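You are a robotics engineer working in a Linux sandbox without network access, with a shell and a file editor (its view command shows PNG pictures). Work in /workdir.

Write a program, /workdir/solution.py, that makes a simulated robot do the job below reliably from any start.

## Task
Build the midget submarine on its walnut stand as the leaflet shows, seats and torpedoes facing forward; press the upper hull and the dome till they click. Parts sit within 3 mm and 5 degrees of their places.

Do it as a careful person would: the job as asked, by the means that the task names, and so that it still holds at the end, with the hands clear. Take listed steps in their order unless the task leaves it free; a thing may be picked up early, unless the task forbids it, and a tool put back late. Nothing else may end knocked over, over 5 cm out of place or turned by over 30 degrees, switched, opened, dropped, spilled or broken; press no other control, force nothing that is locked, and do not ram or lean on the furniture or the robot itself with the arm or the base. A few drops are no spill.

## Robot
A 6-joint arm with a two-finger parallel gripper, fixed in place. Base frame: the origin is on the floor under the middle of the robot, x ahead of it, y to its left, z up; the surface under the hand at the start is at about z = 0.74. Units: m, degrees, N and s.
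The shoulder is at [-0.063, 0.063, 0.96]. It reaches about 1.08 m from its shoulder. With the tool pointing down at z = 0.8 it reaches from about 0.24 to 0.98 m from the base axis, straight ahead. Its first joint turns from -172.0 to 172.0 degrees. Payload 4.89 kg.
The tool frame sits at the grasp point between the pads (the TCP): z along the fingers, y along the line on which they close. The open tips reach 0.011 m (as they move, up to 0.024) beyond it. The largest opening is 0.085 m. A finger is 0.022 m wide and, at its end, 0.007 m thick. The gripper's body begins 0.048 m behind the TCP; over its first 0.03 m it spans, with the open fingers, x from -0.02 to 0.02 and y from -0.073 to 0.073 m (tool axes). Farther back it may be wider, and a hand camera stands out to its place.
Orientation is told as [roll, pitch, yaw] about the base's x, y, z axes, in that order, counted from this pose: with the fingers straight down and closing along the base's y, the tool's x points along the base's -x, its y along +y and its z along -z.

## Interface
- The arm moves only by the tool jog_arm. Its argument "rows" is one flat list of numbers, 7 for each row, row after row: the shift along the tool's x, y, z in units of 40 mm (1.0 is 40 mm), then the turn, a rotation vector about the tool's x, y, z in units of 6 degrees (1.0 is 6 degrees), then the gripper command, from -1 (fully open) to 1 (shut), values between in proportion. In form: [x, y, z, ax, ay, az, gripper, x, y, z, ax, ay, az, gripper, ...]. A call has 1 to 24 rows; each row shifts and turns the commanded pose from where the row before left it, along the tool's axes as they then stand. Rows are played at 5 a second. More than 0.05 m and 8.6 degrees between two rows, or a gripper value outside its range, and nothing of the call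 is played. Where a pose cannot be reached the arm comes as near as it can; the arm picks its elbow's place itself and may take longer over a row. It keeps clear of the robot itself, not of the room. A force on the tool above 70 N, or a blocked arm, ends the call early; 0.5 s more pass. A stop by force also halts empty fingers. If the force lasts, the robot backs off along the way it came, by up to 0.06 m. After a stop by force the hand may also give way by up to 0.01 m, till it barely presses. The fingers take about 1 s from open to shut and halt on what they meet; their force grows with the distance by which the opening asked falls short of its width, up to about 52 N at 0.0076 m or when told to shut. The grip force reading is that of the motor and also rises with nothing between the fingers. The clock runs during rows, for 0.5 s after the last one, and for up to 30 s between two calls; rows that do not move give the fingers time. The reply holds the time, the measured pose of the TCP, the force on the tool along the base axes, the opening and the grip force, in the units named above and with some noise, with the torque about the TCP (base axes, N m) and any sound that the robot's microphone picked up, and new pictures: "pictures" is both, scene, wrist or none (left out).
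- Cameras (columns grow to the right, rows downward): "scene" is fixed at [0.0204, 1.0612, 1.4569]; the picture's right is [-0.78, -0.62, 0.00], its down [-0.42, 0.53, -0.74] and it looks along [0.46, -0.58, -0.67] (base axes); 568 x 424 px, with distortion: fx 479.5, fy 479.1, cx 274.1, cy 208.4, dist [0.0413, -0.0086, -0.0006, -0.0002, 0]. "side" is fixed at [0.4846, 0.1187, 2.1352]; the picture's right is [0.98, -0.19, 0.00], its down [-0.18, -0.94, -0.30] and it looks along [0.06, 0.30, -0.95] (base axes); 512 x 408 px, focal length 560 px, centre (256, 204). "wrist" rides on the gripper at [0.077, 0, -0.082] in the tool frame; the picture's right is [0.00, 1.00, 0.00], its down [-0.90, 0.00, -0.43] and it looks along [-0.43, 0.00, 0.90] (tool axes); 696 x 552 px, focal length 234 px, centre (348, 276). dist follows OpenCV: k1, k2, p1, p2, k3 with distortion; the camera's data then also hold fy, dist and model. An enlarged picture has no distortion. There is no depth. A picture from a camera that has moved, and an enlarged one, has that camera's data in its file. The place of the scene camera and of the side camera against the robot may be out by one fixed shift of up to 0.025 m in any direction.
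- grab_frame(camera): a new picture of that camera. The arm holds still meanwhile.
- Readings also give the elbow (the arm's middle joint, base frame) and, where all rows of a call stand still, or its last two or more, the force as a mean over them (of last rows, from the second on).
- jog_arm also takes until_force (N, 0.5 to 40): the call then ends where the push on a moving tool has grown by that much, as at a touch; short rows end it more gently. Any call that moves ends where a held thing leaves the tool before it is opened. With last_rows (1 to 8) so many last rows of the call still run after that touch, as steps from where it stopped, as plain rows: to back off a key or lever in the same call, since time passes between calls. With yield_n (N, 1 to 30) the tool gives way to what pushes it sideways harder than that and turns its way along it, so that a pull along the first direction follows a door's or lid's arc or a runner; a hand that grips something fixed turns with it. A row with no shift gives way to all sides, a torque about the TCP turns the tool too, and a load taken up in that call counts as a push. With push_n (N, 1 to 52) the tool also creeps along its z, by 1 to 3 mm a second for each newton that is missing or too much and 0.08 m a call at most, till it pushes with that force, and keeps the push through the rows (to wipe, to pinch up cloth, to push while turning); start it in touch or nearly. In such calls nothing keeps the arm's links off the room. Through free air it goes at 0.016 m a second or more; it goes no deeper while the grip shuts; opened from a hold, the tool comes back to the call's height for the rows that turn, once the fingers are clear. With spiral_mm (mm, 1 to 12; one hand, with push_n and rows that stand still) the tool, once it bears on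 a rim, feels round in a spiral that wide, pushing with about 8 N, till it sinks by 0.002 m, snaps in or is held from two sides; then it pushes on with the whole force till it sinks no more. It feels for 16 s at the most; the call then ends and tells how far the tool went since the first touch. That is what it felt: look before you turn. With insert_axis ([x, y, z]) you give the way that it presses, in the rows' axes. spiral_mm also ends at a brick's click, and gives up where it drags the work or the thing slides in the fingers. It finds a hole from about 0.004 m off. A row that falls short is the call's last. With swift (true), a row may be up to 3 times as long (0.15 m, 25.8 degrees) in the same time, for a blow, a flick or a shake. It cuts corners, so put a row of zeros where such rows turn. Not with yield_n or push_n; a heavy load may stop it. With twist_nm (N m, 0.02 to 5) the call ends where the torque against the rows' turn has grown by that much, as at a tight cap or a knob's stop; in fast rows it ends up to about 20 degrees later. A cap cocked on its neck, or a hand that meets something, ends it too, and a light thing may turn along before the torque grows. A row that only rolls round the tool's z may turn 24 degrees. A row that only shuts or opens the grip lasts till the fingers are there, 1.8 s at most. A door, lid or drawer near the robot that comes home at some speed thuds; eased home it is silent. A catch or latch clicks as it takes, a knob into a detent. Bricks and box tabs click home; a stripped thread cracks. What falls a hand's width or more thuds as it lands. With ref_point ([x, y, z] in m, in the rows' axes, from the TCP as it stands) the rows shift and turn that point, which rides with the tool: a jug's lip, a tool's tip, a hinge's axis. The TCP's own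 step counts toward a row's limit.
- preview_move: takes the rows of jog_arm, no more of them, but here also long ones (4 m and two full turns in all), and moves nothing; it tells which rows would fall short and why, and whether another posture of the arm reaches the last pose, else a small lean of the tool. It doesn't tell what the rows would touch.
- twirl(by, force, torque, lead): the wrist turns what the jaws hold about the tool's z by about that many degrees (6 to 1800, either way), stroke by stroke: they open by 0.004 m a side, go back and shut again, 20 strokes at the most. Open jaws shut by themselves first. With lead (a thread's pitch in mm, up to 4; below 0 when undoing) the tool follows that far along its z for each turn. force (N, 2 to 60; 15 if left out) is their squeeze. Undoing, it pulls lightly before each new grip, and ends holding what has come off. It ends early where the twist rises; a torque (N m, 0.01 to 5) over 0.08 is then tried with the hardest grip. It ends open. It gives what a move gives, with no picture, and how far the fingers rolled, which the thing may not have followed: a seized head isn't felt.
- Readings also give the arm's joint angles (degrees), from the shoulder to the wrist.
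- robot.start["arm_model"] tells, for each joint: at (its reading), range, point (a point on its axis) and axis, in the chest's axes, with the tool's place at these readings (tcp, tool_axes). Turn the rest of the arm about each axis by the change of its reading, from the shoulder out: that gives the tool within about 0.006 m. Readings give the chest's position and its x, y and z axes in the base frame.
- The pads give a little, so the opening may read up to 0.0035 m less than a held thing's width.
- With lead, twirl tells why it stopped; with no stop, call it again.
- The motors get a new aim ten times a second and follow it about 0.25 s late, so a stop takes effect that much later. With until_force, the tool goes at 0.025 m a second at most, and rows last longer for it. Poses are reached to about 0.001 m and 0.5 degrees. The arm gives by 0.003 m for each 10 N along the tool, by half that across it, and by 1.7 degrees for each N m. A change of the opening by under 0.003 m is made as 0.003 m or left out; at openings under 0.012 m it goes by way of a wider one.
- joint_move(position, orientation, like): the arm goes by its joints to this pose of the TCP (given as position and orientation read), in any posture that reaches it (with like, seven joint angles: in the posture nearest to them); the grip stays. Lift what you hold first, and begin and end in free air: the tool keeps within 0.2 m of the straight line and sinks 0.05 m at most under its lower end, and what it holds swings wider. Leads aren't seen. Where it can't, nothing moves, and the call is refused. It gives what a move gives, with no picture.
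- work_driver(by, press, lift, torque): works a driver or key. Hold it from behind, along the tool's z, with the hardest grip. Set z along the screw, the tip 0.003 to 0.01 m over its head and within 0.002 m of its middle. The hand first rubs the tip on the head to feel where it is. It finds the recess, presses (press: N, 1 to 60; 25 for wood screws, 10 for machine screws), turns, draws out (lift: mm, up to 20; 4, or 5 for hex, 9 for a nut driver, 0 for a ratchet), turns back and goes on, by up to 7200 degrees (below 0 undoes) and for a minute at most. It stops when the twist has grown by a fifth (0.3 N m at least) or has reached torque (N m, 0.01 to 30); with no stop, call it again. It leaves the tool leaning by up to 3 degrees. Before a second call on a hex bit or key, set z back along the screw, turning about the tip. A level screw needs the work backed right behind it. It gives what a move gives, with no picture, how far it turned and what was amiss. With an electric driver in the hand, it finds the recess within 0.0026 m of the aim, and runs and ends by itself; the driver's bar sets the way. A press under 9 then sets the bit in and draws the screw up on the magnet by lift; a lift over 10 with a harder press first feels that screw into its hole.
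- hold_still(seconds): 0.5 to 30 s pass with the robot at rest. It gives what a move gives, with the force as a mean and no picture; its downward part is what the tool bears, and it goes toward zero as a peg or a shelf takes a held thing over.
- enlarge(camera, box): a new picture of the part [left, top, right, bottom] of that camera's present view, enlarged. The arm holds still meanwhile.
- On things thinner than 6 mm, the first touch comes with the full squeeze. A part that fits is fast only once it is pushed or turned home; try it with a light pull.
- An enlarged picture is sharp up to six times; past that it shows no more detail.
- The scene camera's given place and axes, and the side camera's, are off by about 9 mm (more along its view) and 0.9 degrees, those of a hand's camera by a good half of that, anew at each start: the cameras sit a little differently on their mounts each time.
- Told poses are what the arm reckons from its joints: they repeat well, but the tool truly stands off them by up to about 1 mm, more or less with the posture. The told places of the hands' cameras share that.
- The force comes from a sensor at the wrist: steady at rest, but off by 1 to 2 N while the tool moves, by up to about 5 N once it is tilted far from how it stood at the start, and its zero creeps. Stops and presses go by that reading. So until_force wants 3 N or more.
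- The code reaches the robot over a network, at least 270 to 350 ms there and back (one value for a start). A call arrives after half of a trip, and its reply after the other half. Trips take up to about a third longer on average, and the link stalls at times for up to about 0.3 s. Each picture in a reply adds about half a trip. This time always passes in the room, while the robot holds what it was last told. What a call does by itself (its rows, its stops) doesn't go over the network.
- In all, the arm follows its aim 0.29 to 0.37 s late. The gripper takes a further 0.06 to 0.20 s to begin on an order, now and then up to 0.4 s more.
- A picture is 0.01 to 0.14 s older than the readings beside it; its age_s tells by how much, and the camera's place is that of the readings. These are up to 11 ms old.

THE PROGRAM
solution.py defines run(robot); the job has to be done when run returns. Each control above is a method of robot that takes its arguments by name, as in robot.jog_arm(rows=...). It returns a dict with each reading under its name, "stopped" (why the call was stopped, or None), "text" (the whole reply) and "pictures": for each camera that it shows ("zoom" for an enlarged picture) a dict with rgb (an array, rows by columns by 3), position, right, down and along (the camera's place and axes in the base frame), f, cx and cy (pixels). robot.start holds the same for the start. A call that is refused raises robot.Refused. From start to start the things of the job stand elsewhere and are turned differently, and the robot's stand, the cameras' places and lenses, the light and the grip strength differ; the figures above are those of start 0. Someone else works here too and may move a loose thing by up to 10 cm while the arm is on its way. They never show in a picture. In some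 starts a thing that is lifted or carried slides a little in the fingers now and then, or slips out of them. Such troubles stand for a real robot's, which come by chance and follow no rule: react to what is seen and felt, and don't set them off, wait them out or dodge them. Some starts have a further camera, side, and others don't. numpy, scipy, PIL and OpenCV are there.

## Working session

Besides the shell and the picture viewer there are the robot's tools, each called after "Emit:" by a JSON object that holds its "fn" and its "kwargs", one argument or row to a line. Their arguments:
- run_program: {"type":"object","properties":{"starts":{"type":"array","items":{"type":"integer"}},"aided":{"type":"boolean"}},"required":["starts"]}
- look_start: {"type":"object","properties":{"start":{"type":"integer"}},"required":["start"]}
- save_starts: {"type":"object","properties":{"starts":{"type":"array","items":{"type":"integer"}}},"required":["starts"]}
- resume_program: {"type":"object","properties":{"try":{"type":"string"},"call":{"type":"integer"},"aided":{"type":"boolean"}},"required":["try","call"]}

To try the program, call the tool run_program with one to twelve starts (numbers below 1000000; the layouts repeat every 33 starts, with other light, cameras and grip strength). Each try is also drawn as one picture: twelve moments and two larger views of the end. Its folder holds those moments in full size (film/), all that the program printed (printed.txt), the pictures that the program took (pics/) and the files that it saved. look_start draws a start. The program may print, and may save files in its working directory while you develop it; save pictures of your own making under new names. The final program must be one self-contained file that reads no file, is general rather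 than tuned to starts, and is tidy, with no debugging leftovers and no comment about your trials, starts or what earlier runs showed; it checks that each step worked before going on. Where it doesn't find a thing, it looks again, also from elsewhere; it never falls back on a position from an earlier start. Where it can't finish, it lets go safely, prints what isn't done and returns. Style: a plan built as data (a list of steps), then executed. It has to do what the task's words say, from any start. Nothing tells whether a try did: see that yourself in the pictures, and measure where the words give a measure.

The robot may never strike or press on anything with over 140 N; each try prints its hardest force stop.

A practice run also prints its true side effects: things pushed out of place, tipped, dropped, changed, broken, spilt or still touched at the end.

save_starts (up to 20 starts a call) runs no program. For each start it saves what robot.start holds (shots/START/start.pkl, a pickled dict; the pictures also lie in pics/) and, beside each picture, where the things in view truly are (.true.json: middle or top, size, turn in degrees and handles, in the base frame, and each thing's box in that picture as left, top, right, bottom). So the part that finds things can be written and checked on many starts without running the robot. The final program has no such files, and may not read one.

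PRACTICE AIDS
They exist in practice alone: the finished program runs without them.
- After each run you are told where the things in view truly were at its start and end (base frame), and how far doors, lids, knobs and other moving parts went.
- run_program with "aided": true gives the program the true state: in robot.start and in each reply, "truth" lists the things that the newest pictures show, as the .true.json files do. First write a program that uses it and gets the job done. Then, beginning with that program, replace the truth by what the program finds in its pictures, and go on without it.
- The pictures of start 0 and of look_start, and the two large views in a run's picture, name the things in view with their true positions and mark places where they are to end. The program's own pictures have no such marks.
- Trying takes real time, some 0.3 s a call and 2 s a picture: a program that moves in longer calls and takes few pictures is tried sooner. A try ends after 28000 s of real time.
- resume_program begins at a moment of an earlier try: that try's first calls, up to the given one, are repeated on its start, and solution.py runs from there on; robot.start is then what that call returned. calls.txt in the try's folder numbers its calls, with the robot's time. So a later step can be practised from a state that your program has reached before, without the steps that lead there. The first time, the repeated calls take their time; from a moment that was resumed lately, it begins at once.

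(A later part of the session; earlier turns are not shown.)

```bash
cd /workdir; cat src/55_search.py src/58_ground.py src/60_plan.py src/65_world.py
```

```text
# ---------------------------------------------------------------- searching for things

COLOUR_STEPS = (np.sinh(np.linspace(-2.4, 2.4, 57)) / 5, np.sinh(np.linspace(-2.7, 2.1, 57)) / 5,
                np.linspace(-1.6, 1.1, 22))
SIGHTS = unit([(np.sqrt(1 - z * z) * np.cos(2.4 * k), np.sqrt(1 - z * z) * np.sin(2.4 * k), z)
               for k, z in enumerate(np.linspace(-0.99, 0.99, 90))])
QUARTER_TURNS = Rotation.create_group("O").as_matrix()


@lru_cache(maxsize=None)
def evidence_table():
    """For each paint and colour code, from -1 to 1, how much the colour speaks for the paint."""
    red, blue, light = (v.ravel() for v in np.meshgrid(*COLOUR_STEPS, indexing="ij"))
    likely = []
    for shade, lit in np.array(list(PAINTS.values())):
        level, *hue, red_spread, blue_spread = (np.interp(light, (shade[0], lit[0]), ends) for ends in zip(shade, lit))
        off = ((light - level) / 0.12) ** 2 + ((red - hue[0]) / red_spread) ** 2 + ((blue - hue[1]) / blue_spread) ** 2
        likely.append((1 + off / 6) ** -4.5 / (red_spread * blue_spread * (lit[0] - shade[0] + 0.3)))
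    likely = np.array(likely)
    usual = 0.5 * likely[0] + 0.2 * likely[1] + 0.3 * likely.mean(0) + 0.05
    return np.pad(np.tanh(0.5 * np.log(likely / usual)), ((0, 0), (0, 2))).astype(np.float32)


EXPLAINED, UNSEEN = np.prod([len(steps) for steps in COLOUR_STEPS]) + np.arange(2)


def silhouette(view, shape, pose):
    mask = np.zeros(view.rgb.shape[:2], np.uint8)
    for solid in shape.solids:
        points = carry(pose, solid.points)
        points = points[(points - view.eye) @ view.pose[:3, 2] > 12]
        if len(points):
            cv2.fillConvexPoly(mask, cv2.convexHull(np.round(view.project(points)).astype(np.int32)), 1)
    return mask


class Evidence:
    """The colour codes of a view, less those that the hand and known things account for."""

    def __init__(self, view, known=()):
        self.view = view
        codes = np.ravel_multi_index([np.searchsorted((steps[1:] + steps[:-1]) / 2, channel) for steps, channel
                                      in zip(COLOUR_STEPS, cv2.split(view.colours))], [len(s) for s in COLOUR_STEPS])
        self.codes = np.pad(codes.astype(np.int32), 1, constant_values=UNSEEN)
        self.cover(gripper(round(view.opening)), view.tool)
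        for thing in known:
            self.explain(thing)

    def explain(self, thing):
        if self.view.shows(self.view.project(carry(thing.pose, thing.kind.outermost)), -100).any():
            codes = self.codes[1:-1, 1:-1]
            where = np.nonzero(cv2.dilate(silhouette(self.view, thing.kind.shape, thing.pose), np.ones((3, 3))))
            likely = thing.kind.likeness[codes[where]] > -0.9
            codes[where] = np.where(likely & (codes[where] != UNSEEN), EXPLAINED, codes[where])

    def cover(self, shape, pose):
        self.codes[1:-1, 1:-1][silhouette(self.view, shape, pose) > 0] = UNSEEN

    def at(self, pixels):
        pixels = np.clip(pixels + 1.5, 0, self.view.size + 1).astype(int)
        return self.codes[pixels[..., 1], pixels[..., 0]]


def ground_level(mat, points):
    """The height of the mat or of the table under each point."""
    on_mat = (np.abs(carry(inverse(mat), points)[..., :2]) < MAT[:2]).all(-1)
    return mat[2, 3] - MAT[2] * ~on_mat


class Kind:
    """A sort of thing: its shape, how it looks and rests, and the turns that leave it the same."""

    def __init__(self, name, solids, grips=(), twins=(), axle=None):
        self.name, self.solids, self.axle, self.grips = name, solids, axle, grips
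        self.twins = [np.eye(4), *twins]

    @cached_property
    def shape(self):
        return Shape(self.solids())

    @cached_property
    def outermost(self):
        return self.shape.corners[np.unique((SIGHTS @ self.shape.corners.T).argmax(1))]

    @cached_property
    def fine_skin(self):
        return self.shape.skin(2.5)

    @cached_property
    def coarse_skin(self):
        return self.shape.skin(8.0)

    @cached_property
    def likeness(self):
        return evidence_table()[[solid.paint for solid in self.shape.solids]].max(0)

    @cached_property
    def balance(self):
        """The centre of the shape's volume."""
        points = np.stack(np.meshgrid(*np.linspace(self.shape.low, self.shape.high, 22)[1:-1].T), -1).reshape(-1, 3)
        return points[self.shape.clearance(points, 1.0) < 0].mean(0)

    @cached_property
    def footings(self):
        """The directions in which it can rest on a plane, and by how many degrees it may tilt on each."""
        hull = Solid(self.shape.corners, "mat")
        found = []
        for k, normal in enumerate(hull.normals):
            ends = hull.points[hull.edges[(hull.edges[:, 2:] == k).any(1), :2]] - self.balance
            height = ends[0, 0] @ normal
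            outward = unit(np.cross(ends[:, 1] - ends[:, 0], normal))
            outward *= np.sign(np.sum(outward * (ends[:, 0] - ends.mean((0, 1))), 1))[:, None]
            found.append((normal, np.degrees(np.arctan2(np.sum(outward * ends[:, 0], 1).min(), height))))
        return [(normal, margin) for normal, margin in found if margin > 0]

    @cached_property
    def looks(self):
        """From each sight: points on the visible surface about the middle, their paints, and the area."""
        shape, found = self.shape, []
        for sight in SIGHTS:
            axes = swing(Z, sight)[:3, :3]
            eye = shape.middle + sight * (200 + 2 * shape.radius)
            flat = (shape.corners - shape.middle) @ axes[:, :2]
            hull = cv2.convexHull(flat.astype(np.float32))
            pitch = np.sqrt(cv2.contourArea(hull) / 400)
            grid = np.meshgrid(*[np.arange(low - pitch / 2, high + pitch, pitch) for low, high in zip(flat.min(0), flat.max(0))])
            grid = np.stack(grid, -1).reshape(-1, 2) @ axes[:, :2].T
            rays = unit(shape.middle + grid + RANDOM.uniform(-0.3, 0.3, grid.shape) * pitch - eye)
            depth, paint, _ = shape.cast(eye, rays)
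            hits = np.flatnonzero(paint >= 0)
            chosen = np.resize(RANDOM.permutation(hits), 300)
            found.append((eye + rays[chosen] * depth[chosen, None] - shape.middle, paint[chosen], len(hits) * pitch ** 2))
        return [np.array(column) for column in zip(*found)]

    def nearest_twin(self, pose, like):
        """The pose that looks the same as this one and is turned the least from another."""
        poses = [pose @ twin for twin in self.twins]
        if self.axle is not None:
            for k, twin in enumerate(poses):
                R = twin[:3, :3].T @ like[:3, :3]
                sine = self.axle @ (R - R.T)[(2, 0, 1), (1, 2, 0)]
                poses[k] = twin @ turn(self.axle, np.degrees(np.arctan2(sine, np.trace(R) - self.axle @ R @ self.axle)))
        return min(poses, key=lambda twin: apart(twin, like)[1])

    def same(self, A, B, distance, degrees):
        A, middle = self.nearest_twin(A, B), shift(self.shape.middle)
        return bool(np.all(np.less(apart(A @ middle, B @ middle), (distance, degrees))))


def colour_scores(kind, turns, middles, evidence, count):
    """For many poses: the area whose colours speak for the kind, and the whole area seen."""
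    points, paints, areas = kind.looks
    table, totals = evidence_table(), np.zeros((3, len(turns)))
    for item in evidence:
        view = item.view
        reach = kind.shape.radius * view.f / np.linalg.norm(middles - view.eye, axis=1)
        rows = np.flatnonzero(view.shows(view.project(middles), -reach[:, None] / 2))
        if len(rows):
            sight = (((view.eye - middles[rows])[:, None] @ turns[rows])[:, 0] @ SIGHTS.T).argmax(1)
            codes = item.at(view.project(points[sight, :count] @ turns[rows].transpose(0, 2, 1) + middles[rows, None]))
            seen = (codes != UNSEEN).mean(1)
            totals[:, rows] += table[paints[sight, :count], codes].mean(1) * areas[sight], seen * areas[sight], seen
    return totals[:2] / np.maximum(totals[2], min(len(evidence), 2.5))


def climb(kind, turns, middles, evidence, mat, schedule):
    """Improves poses by trial: the schedule gives the size of the steps and how many poses go on."""
    def rate(turns, middles, count):
        corners = (kind.outermost - kind.shape.middle) @ turns.transpose(0, 2, 1) + middles[:, None]
        gaps = (corners[..., 2] - ground_level(mat, corners)).min(1)
        middles[:, 2] -= np.minimum(gaps, 0)
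        area, whole = colour_scores(kind, turns, middles, evidence, count)
        return area - whole * 0.02 * np.clip(gaps, 0, 6)

    scores = rate(turns, middles, 50)
    for step, keep in schedule:
        order = np.argsort(-scores)[:20 * keep]
        rivals = np.linalg.norm(middles[order, None] - middles[order], axis=2) < 0.8 * kind.shape.radius
        order = order[np.tril(rivals, -1).sum(1) < 0.6 * keep][:keep]
        tries = 1 + 900 // keep
        size = RANDOM.normal(size=(len(order), tries, 6)) * RANDOM.uniform(0.2, 1, (len(order), tries, 1)) * step
        size[:, 0] = 0
        size[:, ::2, (2, 3, 4)] = 0
        size[..., 2] *= 0.6
        twists = Rotation.from_rotvec(size[..., 3:].reshape(-1, 3) * 1.5 / kind.shape.radius).as_matrix()
        turns = twists @ np.repeat(turns[order], tries, 0)
        middles = (middles[order, None] + size[..., :3]).reshape(-1, 3)
        scores = rate(turns, middles, int(np.clip(200 / step, 50, 300)))
        best = np.arange(len(order)) * tries + scores.reshape(-1, tries).argmax(1)
        turns, middles, scores = turns[best], middles[best], scores[best]
    poses = []
    for k in np.argsort(-scores):
        pose = frame(turns[k], middles[k]) @ shift(-kind.shape.middle)
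        if not any(kind.same(pose, other, 0.3 * kind.shape.radius, 25) for other in poses):
            poses.append(pose)
    return poses


def scatter(kind, evidence, mat, centre, extent, count):
    """Random resting poses where the kind's colours show, within the extent about a centre on the mat."""
    cells = np.stack(np.meshgrid(*[np.arange(c - e, c + e, 4.0) for c, e in zip(centre, extent)], [0]), -1)
    cells = carry(mat, cells.reshape(-1, 3))
    cells[:, 2] = ground_level(mat, cells) + min(12, np.ptp(kind.outermost[:, 2]) * 0.7)
    paints, shares = np.unique(kind.looks[1], return_counts=True)
    likeness = np.maximum(evidence_table()[paints[shares > 0.12 * shares.sum()]].max(0), 0)
    codes = np.array([item.at(item.view.project(cells)) for item in evidence])
    chance = (likeness[codes].sum(0) / np.maximum((codes != UNSEEN).sum(0), 2)) ** 3 + 1e-9
    spots = cells[RANDOM.choice(len(cells), count, p=chance / chance.sum())]
    downs, margins = map(np.array, zip(*kind.footings))
    rests = np.array([swing(down, -Z)[:3, :3] for down in (*downs, -Z)])
    weights = np.r_[margins / margins.sum(), 0.6]
    yaws = Rotation.from_rotvec(np.outer(RANDOM.uniform(0, 2 * np.pi, count), Z)).as_matrix()
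    turns = yaws @ rests[RANDOM.choice(len(rests), count, p=weights / weights.sum())]
    turns[:count // 6] = Rotation.random(count // 6, RANDOM).as_matrix()
    inside = kind.looks[0].reshape(-1, 3)
    middles = spots - 0.8 * (turns @ inside[RANDOM.integers(len(inside), size=count), :, None])[..., 0]
    corners = (kind.outermost - kind.shape.middle) @ turns.transpose(0, 2, 1) + middles[:, None]
    middles[:, 2] -= (corners[..., 2] - ground_level(mat, corners)).min(1)
    return turns, middles


Find = namedtuple("Find", "pose worth support match")


def best_views(kind, pose, evidence, count):
    """The evidence that shows the most of a thing."""
    def gain(item):
        seen = item.at(item.view.project(carry(pose, kind.outermost))) != UNSEEN
        return seen.mean() ** 2 * item.view.f / np.linalg.norm(carry(pose, kind.shape.middle) - item.view.eye)

    return sorted((item for item in evidence if gain(item) > 0), key=gain, reverse=True)[:count]


def judge(kind, guess, evidence, blockers, reaches=(3, 2, 1.2, 0.7)):
    """Fits a guess to the edges and rates it by edges and colours."""
    evidence = best_views(kind, guess, evidence, 6 if kind.shape.radius > 60 else 4)
    if len(evidence) < 2:
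        return Find(guess, -1.0, 0.0, -1.0)
    pose, support, length, _ = fit(kind.shape, guess, [item.view for item in evidence], blockers, reaches)
    area, whole = colour_scores(kind, pose[None, :3, :3], carry(pose, [kind.shape.middle]), evidence, 300)[:, 0]
    match = area / max(whole, 1.0)
    return Find(pose, (support - 0.35) * np.sqrt(length / (8 * kind.shape.radius)) + 0.5 * match, support, match)


def search(kind, evidence, mat, blockers, centre=(0, 20), extent=(520, 280)):
    """The best pose for a thing of this kind in a region of the mat's plane."""
    scale = np.clip(kind.shape.radius / 20, 1, 3)
    schedule = [(6 * scale, 120), (4 * scale, 80), (3 * scale, 60), (2 * scale, 40), (2, 30), (1.5, 24), (1, 20)]
    guesses = climb(kind, *scatter(kind, evidence, mat, centre, extent, 4000), evidence, mat, schedule)
    best = max((judge(kind, guess, evidence, blockers) for guess in guesses[:6]), key=lambda find: find.worth)
    return disambiguate(kind, best, evidence, mat, blockers)


def disambiguate(kind, best, evidence, mat, blockers):
    """Tries the other ways round in which a thing would fill about the same room."""
    size, middle = kind.shape.high - kind.shape.low, kind.shape.middle
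    poses = []
    for R in QUARTER_TURNS:
        pose = best.pose @ about(middle, frame(R))
        if np.abs(np.log(np.abs(R) @ size / size)).max() < 0.4 and not any(kind.same(pose, p, 99, 10) for p in poses):
            poses.append(pose)
    evidence = best_views(kind, best.pose, evidence, 6)
    scale = np.clip(kind.shape.radius / 40, 1, 3)
    turns, middles = np.array([p[:3, :3] for p in poses]), np.array([carry(p, middle) for p in poses])
    guesses = climb(kind, turns, middles, evidence, mat, [(step * scale, 30) for step in (3, 2, 1.5, 1, 0.7)])
    return max([best] + [judge(kind, guess, evidence, blockers) for guess in guesses[:5]], key=lambda find: find.worth)


# ---------------------------------------------------------------- what else is on the table

def raised_points(views, mat):
    """Features that two views agree on and that stand above the table, off the mat."""
    sift, matcher, features = cv2.SIFT_create(500), cv2.BFMatcher(), []
    for view in views:
        keys, marks = sift.detectAndCompute(view.rgb, 1 - silhouette(view, gripper(round(view.opening)), view.tool))
        if len(keys) > 10:
            features.append((view.eye, view.rays(np.array([key.pt for key in keys])), marks))
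    found = [np.zeros((0, 3))]
    for (a, rays_a, marks_a), (b, rays_b, marks_b) in itertools.combinations(features, 2):
        if 100 < np.linalg.norm(a - b) < 320:
            pairs = [(m.queryIdx, m.trainIdx) for m, rival in matcher.knnMatch(marks_a, marks_b, 2)
                     if m.distance < 0.8 * rival.distance]
            i, j = np.array(pairs, int).reshape(-1, 2).T
            normal = np.cross(rays_a[i], rays_b[j])
            depth = np.sum(np.cross(b - a, rays_b[j]) * normal, 1) / (np.sum(normal ** 2, 1) + 1e-9)
            found.append((a + rays_a[i] * depth[:, None])[(np.abs(unit(normal) @ (b - a)) < 2) & (depth > 50)])
    points = carry(inverse(mat), np.concatenate(found))
    beyond = (np.abs(points[:, :2]) - MAT[:2]).max(1)
    return points[(beyond > 0) & (beyond < 300) & (points[:, 2] > 0) & (points[:, 2] < 250)]


def find_leaflet(views, mat):
    """The wedge under the leaning leaflet, in the mat's frame; None if there is no such card."""
    points, best = raised_points(views, mat), []
    for _ in range(300 if len(points) > 30 else 0):
        a, b, c = points[RANDOM.choice(len(points), 3, replace=False)]
        normal = unit(np.cross(b - a, c - a))
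        if 0.2 < abs(normal[2]) < 0.95:
            best = max(best, points[np.abs((points - a) @ normal) < 2.5], key=len)
    if len(best) < 30:
        return None
    normal = np.linalg.svd(best - best.mean(0), full_matrices=False)[2][2]
    normal *= np.sign(normal[2])
    side = unit(np.cross(Z, normal))
    slope = np.cross(normal, side)
    foot = best.mean(0) - slope * (best[:, 2].mean() + MAT[2]) / slope[2]
    ends = np.percentile((best - foot) @ side, (0.5, 99.5)) + (-35, 35)
    card = np.array([foot + side * end + slope * rise for end in ends for rise in (0, 340)])
    return Shape([Solid(np.r_[card, card * (1, 1, 0) - Z * (MAT[2] + 1)], "table")])


def paint_votes(evidence, points, paint):
    """In how many views each point has the colour of a paint."""
    return sum(evidence_table()[PAINT_INDEX[paint]][item.at(item.view.project(points))] > 0 for item in evidence)


def mat_cells(mat, pitch):
    return carry(mat, np.stack(np.meshgrid(*[np.arange(pitch / 2 - half, half, pitch) for half in MAT[:2]], [0]), -1)[:, :, 0])


def find_rests(evidence, mat):
    """The wooden rests on the mat, each as a block over its foot."""
    def wooden(points):
        wood = paint_votes(evidence, points, "wood")
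        return (wood >= 2) & (wood > 3 * paint_votes(evidence, points, "mat"))

    cells = mat_cells(mat, 2.0)
    feet = cv2.morphologyEx(wooden(cells + Z).astype(np.uint8), cv2.MORPH_OPEN, np.ones((2, 2)))
    count, labels = cv2.connectedComponents(cv2.dilate(feet, np.ones((5, 5))))
    rests = []
    for foot in (cells[(labels == k) & (feet > 0)] for k in range(1, count)):
        if len(foot) >= 8:
            height = 5 + 3 * sum(wooden(foot + Z * level).mean() > 0.25 for level in (5, 8, 11))
            rests.append(Shape([Solid((foot[:, None] + box(1, 1, (0, height))).reshape(-1, 3), "wood")]))
    return rests


# ---------------------------------------------------------------- the plan

Grip = namedtuple("Grip", "axis width patch cost")


def grip(axis, x, y, z, cost=0.0):
    """A grip across a box: the pads close along the axis, on the box's two faces."""
    corners = box(x, y, z)
    patch = np.stack(np.meshgrid(*np.linspace(corners.min(0), corners.max(0), 11).T), -1).reshape(-1, 3)
    return Grip(axis, np.ptp(corners @ axis), patch - np.outer((patch - patch.mean(0)) @ axis, axis), cost)


def half_turn(axis, through=(0, 0, 0)):
    return about(through, turn(axis, 180))


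STAND = Kind("stand", stand)
NAMEPLATE = Kind("nameplate", nameplate,
                 [grip(Y, 10, 2.05, (2, 21)), grip(X, 35.05, 1.5, (1, 21), 3), grip(Z, 10, 1.5, (0, 22), 3)],
                 [half_turn(axis, (0, 0, 11)) for axis in (X, Y, Z)])
LOWER_HULL = Kind("lower hull", lower_hull, [grip(Y, (2, 22), 24, (-12, -3))])
UPPER_HULL = Kind("upper hull", upper_hull, [grip(Y, (-3, 17), 5, (27, 32.5)), grip(Y, (0, 20), 24, (3, 6), 3)])
MOTOR = Kind("motor", motor,
             [grip(X, 10.55, 6, (14, 25)), grip(Y, 7, 10.55, (18.55, 18.55), 0.5), grip(X, 11.6, 12, (1, 13)),
              grip(Y, 11, 12.6, (1, 13)), grip(Z, 8, 0, (0, 29.1), 1)], [half_turn(Z)])
ENGINE = Kind("engine", engine,
              [grip(Y, 12, 12.6, (1, 22)), grip(X, 17.6, 12, (1, 22), 0.2), grip(Z, 12, 5, (0, 27.7), 1)], [half_turn(Z)])
BATTERY = Kind("battery", battery,
               [grip(Y, 13, 12.6, (1, 24)), grip(X, 13.6, 12, (1, 24), 0.2), grip(Z, 13, 12, (0, 24.5), 1)], [half_turn(Z)])
SEAT = Kind("seat", seat,
            [grip(Y, (-9.5, 8.5), 10.55, (16, 21)), grip(Y, 10, 12.6, (1, 15.5)), grip(X, 10.55, 12, (1, 15.5), 0.2)])
BULKHEAD = Kind("bulkhead", bulkhead,
                [grip(Y, 2, 19.5, (13, 18)), grip(X, 2.15, 12, (2, 28), 1), grip(Z, 1.5, 5, (0, 31.85), 2)], [half_turn(Z)])
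FIN = Kind("tail fin", fin,
           [grip(Y, 12, 6.45, (1, 10.5)), grip(X, 14, 6, (1, 10.5), 0.5), grip(Y, (-13, 1), 1.86, (13, 27), 1.5),
            grip(Z, (-13, -4), 1.5, (0, 33.7), 3)])
CASING = Kind("bow casing", casing,
              [grip(Y, (-15, 7), 8.93, (1, 12)), grip(Z, (-15, 7), 8, (0, 12.6), 0.5), grip(X, 30.85, 1.9, (1, 12), 1)])
TOWER = Kind("conning tower", tower,
             [grip(Y, (-8, 16), 15, (1, 31)), grip(Z, 5, 5, (0, 38), 2), grip(X, (-40.4, 42), 3, (1, 31), 2)])
MAST = Kind("air mast", mast, [grip(Y, 0, 8, (36.3, 39.7)), grip(Y, 0, 4.92, (15, 33))], axle=Z)
PERISCOPE = Kind("periscope", periscope, [grip(Y, 0, 5.48, (16, 34))], axle=Z)
DOME = Kind("dome", dome, [grip(Y, 0, 10.9, (1, 9))], axle=Z)
PROPELLER = Kind("propeller", propeller, [grip(Y, 5.5, 14.9, 0), grip(X, 6, 9, 9, 1)], [half_turn(Z)], axle=X)
TORPEDO = Kind("torpedo", torpedo, [grip(Y, (-3, 17), 9.08, 0)], axle=X)

# The order in which things are looked for: the large and the plainly coloured first.
INVENTORY = (STAND, LOWER_HULL, UPPER_HULL, TORPEDO, TORPEDO, TOWER, BATTERY, BATTERY, MOTOR, ENGINE, SEAT, SEAT,
             NAMEPLATE, PROPELLER, BULKHEAD, BULKHEAD, CASING, FIN, DOME, MAST, PERISCOPE)

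# A part goes to its place in the carrier's frame, along a way, for the last so many millimetres in a guide.
Step = namedtuple("Step", "label kind carrier place depth way click", defaults=(-Z, False))
PLAN = [
    Step("nameplate", NAMEPLATE, STAND, (0, -13.1, 18), 7.5),
    Step("lower hull", LOWER_HULL, STAND, (0, 40, 71.5), 8.5),
    Step("motor", MOTOR, LOWER_HULL, (-71, 0, POCKET_FLOOR), 12),
    Step("engine", ENGINE, LOWER_HULL, (-38, 0, POCKET_FLOOR), 12),
    Step("aft battery", BATTERY, LOWER_HULL, (63, 0, POCKET_FLOOR), 12),
    Step("fore battery", BATTERY, LOWER_HULL, (94, 0, POCKET_FLOOR), 12),
    Step("aft seat", SEAT, LOWER_HULL, (2, 0, POCKET_FLOOR), 12),
    Step("fore seat", SEAT, LOWER_HULL, (27, 0, POCKET_FLOOR), 12),
    Step("aft bulkhead", BULKHEAD, LOWER_HULL, (-14.5, 0, POCKET_FLOOR), 12),
    Step("fore bulkhead", BULKHEAD, LOWER_HULL, (43.5, 0, POCKET_FLOOR), 12),
    Step("upper hull", UPPER_HULL, LOWER_HULL, (0, 0, 0), 20, click=True),
    Step("tail fin", FIN, UPPER_HULL, (-135, 0, 18), 7),
    Step("bow casing", CASING, UPPER_HULL, (90, 0, 26.8), 7),
    Step("conning tower", TOWER, UPPER_HULL, (12, 0, 26.8), 7),
    Step("air mast", MAST, TOWER, (-28, 0, 17.95), 13.9),
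    Step("periscope", PERISCOPE, TOWER, (28, 0, 17.95), 13.9),
    Step("dome", DOME, TOWER, (0, 0, 31.85), 6.2, click=True),
    Step("propeller", PROPELLER, LOWER_HULL, (-171, 0, -2.1), 15, way=X),
    Step("port torpedo", TORPEDO, LOWER_HULL, (10, CRADLE_Y, -15.3), 10),
    Step("starboard torpedo", TORPEDO, LOWER_HULL, (10, -CRADLE_Y, -15.3), 10),
]


# ---------------------------------------------------------------- the bench as it is known

class Thing:
    """A thing on the bench; the parts that are mounted on it move along with it."""

    def __init__(self, kind, pose):
        self.kind, self.pose, self.riders, self.mounted = kind, pose, [], False

    @property
    def middle(self):
        return carry(self.pose, self.kind.shape.middle)

    def move(self, pose):
        for rider in self.riders:
            rider.move(pose @ inverse(self.pose) @ rider.pose)
        self.pose = pose


class Bench:
    """The mat, the things, and the rests and the leaflet that are to be left alone."""

    def __init__(self, mat):
        self.mat, self.things, self.fixtures, self.leaflet = mat, [], [], None
        self.add_fixture(Shape([Solid(box(*MAT[:2], (-MAT[2], 0)), "mat")]), mat)

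    def add_fixture(self, shape, pose):
        self.fixtures.append(Thing(Kind("fixture", lambda: shape.solids), pose))

    def rest_at(self, point):
        return next((rest for rest in self.fixtures[1:] if rest.kind.shape.clearance(carry(inverse(rest.pose), [point]))[0] < 3), None)

    def others(self, *left_out):
        return [thing for thing in self.things + self.fixtures[1:] if thing not in left_out]

    def blockers(self, *left_out):
        return [(thing.kind.shape, thing.pose) for thing in self.others(*left_out)]

    def obstacles(self, centre, *left_out):
        """Points on everything round a centre, close together where it is near."""
        rim = self.fixtures[0].kind.shape.lines[:2]
        points = [carry(self.mat, np.linspace(*rim, 300).reshape(-1, 3))]
        for thing in self.others(*left_out):
            near = thing.kind.shape.clearance(carry(inverse(thing.pose), [centre]), 70)[0] < 70
            fine = carry(thing.pose, thing.kind.fine_skin if near else np.zeros((0, 3)))
            points += [fine[np.linalg.norm(fine - centre, axis=1) < 70], carry(thing.pose, thing.kind.coarse_skin)]
        points = np.concatenate(points)
        distance = np.linalg.norm(points - centre, axis=1)
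        return points[(distance < 330) & (points[:, 2] > centre[2] - 60 + 0.3 * distance)]

    def clearance(self, points, limit, *left_out):
        """How far each point is from the nearest thing or from the ground, up to the limit."""
        flat = points.reshape(-1, 3)
        gaps = np.minimum(flat[:, 2] - ground_level(self.mat, flat), limit)
        for thing in self.others(*left_out):
            corners = carry(thing.pose, thing.kind.outermost)
            rows = np.flatnonzero(flat[:, 2] < corners[:, 2].max() + limit)
            rows = rows[((flat[rows] > corners.min(0) - limit) & (flat[rows] < corners.max(0) + limit)).all(1)]
            gaps[rows] = np.minimum(gaps[rows], thing.kind.shape.clearance(carry(inverse(thing.pose), flat[rows]), limit))
        return gaps.reshape(points.shape[:-1])
```

```bash
cd /workdir; cat src/70_holds.py src/75_pilot.py src/80_scout.py src/85_hands.py
```

```text
# ---------------------------------------------------------------- choosing how to hold a part

FRONT_CELL, FRONT_CORNER = 0.5, np.array([-70.0, 0.0])
LEAST_BITE = 1.8
REGRASP_COST = 5.0


@lru_cache(maxsize=None)
def hand_front(opening, margin):
    """Over the tool's x and |y|: how far along its z the hand reaches, kept clear by a margin."""
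    x, y = np.meshgrid(np.arange(380), np.arange(180), indexing="ij")
    cells = (np.stack([x, y], -1) + 0.5) * FRONT_CELL + FRONT_CORNER
    front = np.full(x.shape, -1e4, np.float32)
    for solid in gripper(opening).solids:
        under = ((cells >= solid.low[:2]) & (cells <= solid.high[:2])).all(-1)
        lift = np.where(np.abs(solid.normals[:, 2]) < 1e-6, 1e-6, solid.normals[:, 2])
        levels = -(cells[under] @ solid.normals[:, :2].T + solid.offsets) / lift
        top, bottom = levels[:, lift > 0].min(1), levels[:, lift < 0].max(1)
        front[under] = np.maximum(front[under], np.where(top >= bottom, top, -1e4))
    if not margin:
        return front

    def widened(front, by):
        return cv2.dilate(front, np.ones((2 * round(by / FRONT_CELL) + 1,) * 2)) + 0.7 * by

    return np.maximum(widened(front, margin), widened(np.where(front < -45, front, -1e4), 4 * margin))


def advance(tools, points, front):
    """How far each tool may go along its z before the hand meets a point."""
    room = np.full(len(tools), 99.0)
    for first in range(0, len(tools) if len(points) else 0, 100):
        some = tools[first:first + 100].astype(np.float32)
        local = (points.astype(np.float32) - some[:, None, :3, 3]) @ some[:, :3, :3]
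        i = np.clip((local[..., 0] - FRONT_CORNER[0]) / FRONT_CELL, 0, front.shape[0] - 1).astype(int)
        j = np.minimum(np.abs(local[..., 1]) / FRONT_CELL, front.shape[1] - 1).astype(int)
        room[first:first + 100] = (local[..., 2] - front[i, j]).min(1)
    return room


def along_z(tools, distances):
    tools = tools.copy()
    tools[..., :3, 3] += tools[..., :3, 2] * np.asarray(distances)[..., None]
    return tools


# The tool's frames about a part, with the span by which the TCP may go on from each: from the least
# that still bites to the most that is of use.
Holds = namedtuple("Holds", "frames width least most cost")


@lru_cache(maxsize=None)
def holds_of(kind):
    rows = []
    for axis, width, patch, cost in kind.grips:
        centre, tip = patch.mean(0), tip_depth(width)
        wider = kind.fine_skin[np.abs((kind.fine_skin - centre) @ axis) > width / 2 + 0.7]
        start = frame(np.array([np.cross(axis, np.roll(axis, 1)), axis, np.roll(axis, 1)]).T, centre)
        for degrees, flip in itertools.product(range(0, 360, 15), (0, 180)):
            tool = start @ turn(Y, degrees) @ turn(Z, flip)
            local = carry(inverse(tool), patch)
            first, last = np.percentile(local[np.abs(local[:, 0]) < 10.5, 2], (10, 100))
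            most = min(np.clip(last + 1, first + 7, first + 18) - tip,
                       advance(tool[None], wider, hand_front(round(width), 0))[0] - 0.6,
                       advance(tool[None], kind.fine_skin, hand_front(min(round(width + 2.5), 85), 0))[0] - 0.6)
            if most >= first + LEAST_BITE - tip:
                rows.append((tool, width, first + LEAST_BITE - tip, most, cost))
    return Holds(*map(np.array, zip(*rows)))


Rating = namedtuple("Rating", "cost depth opening")


def rate_holds(bench, linkage, thing, poses, gaps, way=-Z, wanted=True):
    """For each pose of a part and each hold: the cost, the depth and the opening of the free hand.

    The gaps list (room on each side of the part, cost); the part comes or leaves along the way.
    """
    holds = holds_of(thing.kind)
    tools = poses[:, None] @ holds.frames
    rating = Rating(*np.full((3, *tools.shape[:2]), np.inf))
    tilt = np.degrees(np.arccos(np.clip(-tools[..., 2, 2], -1, 1)))
    i, h = np.nonzero((tilt < 80) & wanted)
    tools, tilt = tools[i, h], tilt[i, h]
    deepest = along_z(tools, holds.most[h])
    _, slack, housings = linkage.solve(deepest)
    possible = (linkage.reaches(deepest, 2) & linkage.reaches(along_z(deepest, -30), 2)
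                & linkage.reaches(shift(-30 * way) @ deepest, 2))
    possible[possible] = bench.clearance(housings[possible], 80, thing).min(1, initial=80) > 72
    base = holds.cost[h] + (tilt / 32) ** 2 + np.exp(-np.maximum(slack, 0) / 8)
    points = bench.obstacles(carry(poses[0], thing.kind.shape.middle), thing)
    for width in np.unique(holds.width):
        rows = np.flatnonzero(possible & (holds.width[h] == width))
        shut = np.minimum.reduce([advance(shift(-back * way) @ tools[rows], points, hand_front(round(width), 1))
                                  for back in (0, 10)] + [holds.most[h[rows]]])
        for gap, extra in gaps:
            opening = min(round(width + 2 * gap), FULL_OPENING)
            depth = np.minimum(shut, advance(tools[rows], points, hand_front(opening, 1)))
            corners = np.r_[gripper(opening).corners, gripper(round(width)).corners]
            placed = corners @ tools[rows, :3, :3].transpose(0, 2, 1) + deepest[rows, None, :3, 3]
            above = placed[..., 2] - ground_level(bench.mat, placed) - np.where(corners[:, 2] < -45, 6, 1.2)
            depth = np.minimum(depth, holds.most[h[rows]] - above.min(1) / tools[rows, 2, 2])
            spare = depth - holds.least[h[rows]]
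            cost = np.where(spare >= 0, base[rows] + extra + (np.maximum(5 - spare, 0) / 4) ** 2, np.inf)
            better = cost < rating.cost[i[rows], h[rows]]
            for column, values in zip(rating, (cost, depth, np.full(len(rows), opening))):
                column[i[rows[better]], h[rows[better]]] = values[better]
    return rating


PICK_GAPS = ((5, 0), (2.5, 0.5), (1.3, 2))
RELEASE_GAPS = ((3, 0), (1.8, 0.3))

# One carry of a part: where it is taken to be, the hold, where it goes, and the openings before and after.
Carry = namedtuple("Carry", "source hold width goal opening release final cost")


def variants(kind, pose):
    """Poses that differ only by a turn about the part's axle, one of them with its y level."""
    if kind.axle is None:
        return [pose]
    R, across = pose[:3, :3], np.cross(kind.axle, Y)
    if abs(R[2] @ kind.axle) < 0.99:
        pose = pose @ turn(kind.axle, np.degrees(np.arctan2(-R[2] @ Y, R[2] @ across)))
    return [pose @ turn(kind.axle, degrees) for degrees in range(0, 360, 10)]


def resting_poses(kind, spot):
    """The ways in which a part can safely be set down on a spot."""
    poses = []
    for down, margin in sorted(kind.footings, key=lambda footing: -footing[1])[:6]:
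        if margin > 14:
            pose = swing(down, -Z) @ shift(-kind.shape.middle)
            pose = shift(0, 0, (kind.shape.corners - kind.shape.middle).dot(down).max()) @ pose
            poses += [shift(spot) @ turn(Z, yaw) @ pose for yaw in range(0, 360, 15)]
    return np.array(poses)


def plan_carry(bench, linkage, thing, goals, way, free_spots):
    """The first carry of the cheapest way to one of the goals, by way of the mat where need be."""
    holds = holds_of(thing.kind)
    sources, goals = np.array(variants(thing.kind, thing.pose)), np.array(goals)
    take = rate_holds(bench, linkage, thing, sources, PICK_GAPS)
    put = rate_holds(bench, linkage, thing, goals, RELEASE_GAPS, way)
    direct = put.cost.min(0)
    options = [(put.cost, put, goals, True)]
    if (take.cost.min(0) + direct).min() > REGRASP_COST + 1:
        stages = [resting_poses(thing.kind, spot) for spot in free_spots()]
        stages = [(poses, rate_holds(bench, linkage, thing, poses, PICK_GAPS[:2])) for poses in stages if len(poses)]
        onward = direct
        for _ in range(3):
            costs = [rating.cost + REGRASP_COST + (rating.cost + onward).min(1, keepdims=True) for _, rating in stages]
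            onward = np.min([direct] + [cost.min(0) for cost in costs], axis=0)
        options += [(cost, rating, poses, False) for cost, (poses, rating) in zip(costs, stages)]
    cost, put, goals, final = min(options, key=lambda option: (take.cost.min(0) + option[0].min(0)).min())
    turned = np.arccos(np.clip((np.einsum("aij,bij->ab", sources[:, :3, :3], goals[:, :3, :3]) - 1) / 2, -1, 1))
    facing = (sources[:, None] @ holds.frames)[..., :3, 0] @ bench.mat[:3, 1]
    total = (take.cost + 0.15 * facing)[:, None] + cost + 0.1 * turned[..., None]
    s, g, h = np.unravel_index(total.argmin(), total.shape)
    if not np.isfinite(total[s, g, h]):
        raise Trouble("there is no way to hold it")
    hold = along_z(holds.frames[h], min(take.depth[s, h], put.depth[g, h]))
    return Carry(sources[s], hold, holds.width[h], goals[g], take.opening[s, h], put.opening[g, h], final, total[s, g, h])


# ---------------------------------------------------------------- moving about the bench

AIR = 22.0
LEAST_CRUISE = 45.0


@lru_cache(maxsize=None)
def hand_skin(opening):
    return gripper(opening).skin(14.0)


class Pilot:
    """Finds ways through the air for the hand and for the load that it holds."""

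    def __init__(self, arm, bench):
        self.arm, self.bench = arm, bench
        self.load = self.hold = None

    def points(self, poses):
        points = hand_skin(round(max(self.arm.opening, self.arm.asked) / 2) * 2)
        if self.load:
            points = np.r_[points, carry(inverse(self.hold), self.load.kind.coarse_skin)]
        return points @ poses[:, :3, :3].transpose(0, 2, 1) + poses[:, None, :3, 3]

    def gaps(self, poses, limit=AIR):
        """For each pose of the tool, the least room round the hand, the load and the arm."""
        housings = self.arm.linkage.solve(poses)[2]
        return np.minimum(self.bench.clearance(self.points(poses), limit, self.load).min(1),
                          self.bench.clearance(housings, limit + 52, self.load).min(1) - 52)

    def raised(self, pose, level):
        """The pose lifted till nothing hangs below a level, and drawn in till the arm reaches it."""
        pose = shift(0, 0, max(level - self.points(pose[None])[..., 2].min(), 0)) @ pose
        inward = -unit(pose[:3, 3] * (1, 1, 0))
        options = np.array([shift(inward * distance) @ pose for distance in range(0, 400, 10)])
        return options[self.arm.linkage.reaches(options, 2).argmax()]

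    def passable(self, A, B, room):
        poses = np.array([A] + self.arm.line(A, B, 15))
        return self.arm.linkage.reaches(poses[1:], 0.5).all() and self.gaps(poses).min() >= room

    def travel(self, goal):
        """Goes up, across and down again, no higher than need be."""
        start = self.arm.pose
        room = np.minimum(self.gaps(np.array([start, goal])) - 2.5, 8)
        for height in np.arange(LEAST_CRUISE, 420, 25):
            up, over = (self.raised(pose, self.bench.mat[2, 3] + height) for pose in (start, goal))
            if self.passable(up, over, AIR - 1) and self.passable(start, up, room[0]) and self.passable(over, goal, room[1]):
                return self.arm.move(up, over, goal)
        raise Trouble("there is no clear way there")


# ---------------------------------------------------------------- looking for things and at them

# Spots on the mat with the heading, slant and rise from which they are seen to calibrate the camera.
CALIBRATION = (((-200, -20), -70, 35, 20), ((-150, 0), 0, 35, 25), ((0, -60), 0, -5, 5),
               ((150, 0), 30, 15, 10), ((200, -20), 80, 35, 20))
# Rows across the mat with their least slant, and the stations along each.
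SWEEP = ((-110, 15, (400, 200, 0, -200, -400)), (120, 5, (-400, -200, 0, 200, 400)))


def heading_of(mat):
    return np.degrees(np.arctan2(mat[1, 1], mat[0, 1]))


def find_mat(arm, camera):
    """Calibrates the camera on the mat and returns the mat's frame."""
    mat = rough_mat([View(picture) for picture in arm.robot.start["pictures"].values()])
    wide, close = [], []
    for spot, heading, slant, rise in CALIBRATION:
        arm.move(camera.stance(carry(mat, (*spot, 0)), heading_of(mat) + heading, slant, 270, rise))
        wide.append(camera.shoot())
        close.append(camera.shoot((174, 30), 2))
    camera.mount, mat = calibrate(wide, close, mat)
    return mat


class Scout:
    """Keeps the bench's record of things true to what the camera sees."""

    def __init__(self, camera, pilot):
        self.camera, self.pilot, self.bench, self.arm = camera, pilot, pilot.bench, pilot.arm

    def usable(self, poses):
        poses = np.array(poses)
        poses = poses[self.arm.linkage.reaches(poses, 8)]
        return poses[self.pilot.gaps(poses, 30) >= 30] if len(poses) else poses

    def sweep(self):
        """Pictures of the whole mat and of the table round it."""
        views, mat = [], self.bench.mat
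        for across, least, stations in SWEEP:
            for along in stations:
                poses = self.usable([self.camera.stance(carry(mat, (along, across, 0)), heading_of(mat), slant, distance, 15)
                                     for distance in (265, 340) for slant in range(least, 50, 5)])
                if len(poses):
                    self.pilot.travel(poses[0])
                    views += [self.camera.shoot((left, 50), 2) for left in
                              (174 if along < -300 else 348, 174 if along > 300 else 0)]
        return views

    def take_stock(self):
        """Looks the bench over, and finds anew whatever is not where it was."""
        bench, views = self.bench, self.sweep()
        if bench.leaflet is None:
            bench.leaflet = find_leaflet(views, bench.mat)
            if bench.leaflet:
                bench.add_fixture(bench.leaflet, bench.mat)
        evidence = [Evidence(view) for view in views]
        for item in evidence if bench.leaflet else ():
            item.cover(bench.leaflet, bench.mat)
        for thing in list(bench.things):
            if not thing.mounted and thing.kind is not STAND:
                if not plausible(judge(thing.kind, thing.pose, evidence, bench.blockers(thing))):
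                    bench.things.remove(thing)
        for thing, item in itertools.product(bench.things, evidence):
            item.explain(thing)
        for k, kind in enumerate(INVENTORY):
            if sum(thing.kind is kind for thing in bench.things) < INVENTORY[:k + 1].count(kind):
                self.seek(kind, evidence)
        for rest in find_rests(evidence, bench.mat):
            if bench.rest_at(rest.middle) is None:
                bench.add_fixture(rest, np.eye(4))

    def seek(self, kind, evidence):
        bench = self.bench
        finds = [search(kind, evidence, bench.mat, bench.blockers())]
        if kind is PERISCOPE:
            finds += [judge(kind, shift(*rest.middle[:2], bench.mat[2, 3]), evidence, bench.blockers(), (5, 3, 2, 1.2, 0.7))
                      for rest in find_rests(evidence, bench.mat)]
        find = max(finds, key=lambda find: find.worth)
        if plausible(find):
            bench.things.append(Thing(kind, kind.nearest_twin(find.pose, bench.mat)))
            for item in evidence:
                item.explain(bench.things[-1])

    def stances(self, points, count, *left_out):
        """Tool poses from which some points are in plain sight, each from another side."""
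        target = (points.min(0) + points.max(0)) / 2
        distance = 150 + 0.6 * np.linalg.norm(points - target, axis=1).max()
        poses = self.usable([self.camera.stance(target, heading, slant, distance + extra, np.clip(35 - slant, 0, 20))
                             for heading in range(0, 360, 20) for slant in (20, 38, 55) for extra in (0, 50, 110)])
        if not len(poses):
            raise Trouble("there is no place to look from")
        near = [(shape, pose) for shape, pose in self.bench.blockers(*left_out)
                if np.linalg.norm(carry(pose, shape.middle) - target) < shape.radius + 150]
        sights = (poses @ self.camera.mount)[:, :3, 3] - target
        worth = np.array([1.5 * np.mean(~hidden(points, target + sight, near)) - np.linalg.norm(sight) / 300
                          - abs(angle(sight, Z) - 42) / 100 for sight in sights])
        chosen, here = [], self.arm.pose
        for _ in range(count):
            spread = np.min([[min(angle(sight, sights[k]), 65) / 50 for sight in sights] for k in chosen] or [0], axis=0)
            joints = self.arm.linkage.solve(np.r_[[here], poses])[0]
            chosen.append(np.argmax(worth + spread - np.abs(joints[1:] - joints[0]).max(1) / 600))
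            here = poses[chosen[-1]]
        return poses[chosen]

    def close_ups(self, thing, count=2):
        points = carry(thing.pose, thing.kind.outermost)
        views, self.arm.asked = [], FULL_OPENING
        for pose in self.stances(points, count, thing, *thing.riders):
            self.pilot.travel(pose)
            views.append(self.camera.frame_up(padded(points, 12)))
        return views

    def examine(self, thing):
        """Measures a loose thing from close by and returns the pictures."""
        bench, views = self.bench, self.close_ups(thing)
        evidence, blockers = [Evidence(view, bench.others(thing)[:len(bench.things) - 1]) for view in views], bench.blockers(thing)
        find = disambiguate(thing.kind, judge(thing.kind, thing.pose, evidence, blockers), evidence, bench.mat, blockers)
        if not convincing(find):
            raise Trouble(f"the {thing.kind.name} is not where it was")
        thing.move(thing.kind.nearest_twin(find.pose, thing.pose))
        return views

    def survey_seat(self, carrier, place):
        """Measures a carrier round the place where a part is to go and returns the pictures."""
        spot = padded(carry(carrier.pose, [place]), 22)
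        views = []
        for pose in self.stances(spot + 5 * Z, 2, carrier):
            self.pilot.travel(pose)
            views += [self.camera.frame_up(padded(spot, 20)),
                      self.camera.frame_up(padded(carry(carrier.pose, carrier.kind.outermost), 10))]
        found = refit(carrier, views, self.bench.blockers(carrier))
        if found.support < 0.4:
            raise Trouble(f"the {carrier.kind.name} is not where it was")
        carrier.move(found.pose)
        return views

    def sight(self, thing, points, views):
        """Takes one more picture of a thing and places it as it lies from where the hand now is."""
        if self.pilot.load:
            self.pilot.load.move(self.arm.pose @ inverse(self.pilot.hold))
        shape, blockers, view = thing.kind.shape, self.bench.blockers(thing), self.camera.frame_up(points)
        found = refit(thing, [*views, view], blockers)
        found = fit(shape, shift(-found.drift) @ found.pose, [view], blockers, (1.5, 0.8), (0.1, 0.1, 0.1, 0.02, 0.02, 0.02))
        if found.support < 0.35:
            raise Trouble(f"the {thing.kind.name} is not where it was")
        thing.move(shift(-found.drift) @ found.pose)

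    def sight_load(self):
        """Measures how the load sits between the fingers."""
        load, tool = self.pilot.load, self.arm.pose
        pose = tool @ inverse(self.pilot.hold)
        view = self.camera.frame_up(padded(carry(pose, load.kind.outermost), 8))
        found = fit(load.kind.shape, pose, [view], (), (2.5, 1.5, 1, 0.6), (0.5, 0.1, 0.04, 0.1, 0.3, 0.1), tool[:3, :3])
        load.move(shift(-found.drift) @ found.pose)
        self.pilot.hold = inverse(load.pose) @ tool
        return found


def refit(thing, views, blockers):
    """Fits a thing from where it is thought to be; the stand is taken to lie flat."""
    if thing.kind is not STAND:
        return fit(thing.kind.shape, thing.pose, views, blockers)
    level = about(thing.middle, swing(thing.pose[:3, 2], Z)) @ thing.pose
    return fit(STAND.shape, level, views, blockers, slack=(10, 10, 10, 0.001, 0.001, 30))


def padded(points, by):
    return (points[:, None] + by * np.r_[np.eye(3), -np.eye(3)]).reshape(-1, 3)


def plausible(find):
    return find.worth > 0.1


def convincing(find):
    return find.worth > 0.15 and find.support > 0.4


# ---------------------------------------------------------------- taking and placing

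HOVER = 32.0
SQUEEZE = 8.0


class Fitter:
    """Takes parts and puts them in their places."""

    def __init__(self, scout):
        self.scout, self.pilot, self.bench, self.arm = scout, scout.pilot, scout.bench, scout.arm

    def take(self, thing, plan, views):
        arm, pilot, back = self.arm, self.pilot, shift(0, 0, -HOVER)
        thing.pose, arm.asked = plan.source, plan.opening
        pilot.travel(thing.pose @ plan.hold @ back)
        self.scout.sight(thing, padded(carry(thing.pose, thing.kind.outermost), 10), views)
        tool = thing.kind.nearest_twin(thing.pose, plan.source) @ plan.hold
        arm.settle(tool @ back, tool[:3, 2], np.zeros((1, 3)), min(0.9, (plan.opening - plan.width) / 6))
        if arm.feel(tool, 5, 5):
            raise Trouble("the fingers met something on their way")
        arm.set_opening(plan.width - SQUEEZE)
        if not -4.5 < arm.opening - plan.width < 1.5:
            raise Trouble("the fingers did not close on it")
        off = inverse(tool) @ arm.pose
        pilot.load, pilot.hold = thing, plan.hold @ shift(off[0, 3], 0, off[2, 3]) @ frame(spin(spin_vector(off) * Y))
        arm.move(shift(0, 0, 28) @ arm.aim, step=7)

    def stand_off(self, tool, way, least):
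        """How far back along the way the hand and its load are clear of everything."""
        distances = least + np.arange(0, 60, 3.0)
        clear = self.pilot.gaps(np.array([shift(-way * d) @ tool for d in distances]), 8) >= 7.5
        return distances[clear.argmax()]

    def line_up(self, step, carrier, local, views):
        """Brings the load before its place; returns the tool's pose with the load home, and the way there."""
        arm, pilot = self.arm, self.pilot
        way = carrier.pose[:3, :3] @ step.way
        back = shift(-way * self.stand_off(carrier.pose @ local @ pilot.hold, way, step.depth + 7))
        pilot.travel(back @ carrier.pose @ local @ pilot.hold)
        self.scout.sight_load()
        seat = carry(carrier.pose @ local, pilot.load.kind.outermost)
        self.scout.sight(carrier, padded(seat, 25), views)
        tool = carrier.pose @ local @ pilot.hold
        corners = pilot.load.kind.outermost
        leading = corners[corners @ step.way > (corners @ step.way).max() - step.depth - 0.5]
        arm.settle(back @ tool, way, carry(inverse(pilot.hold), 0.6 * leading + 0.4 * leading.mean(0)), 0.35 + np.ptp(leading, axis=0).max() / 1200)
        return tool, way

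    def let_go(self, opening):
        arm, pilot = self.arm, self.pilot
        pilot.load.move(arm.pose @ inverse(pilot.hold))
        arm.set_opening(opening)
        pilot.load = None
        arm.move(arm.aim @ shift(0, 0, -HOVER), step=8)
```

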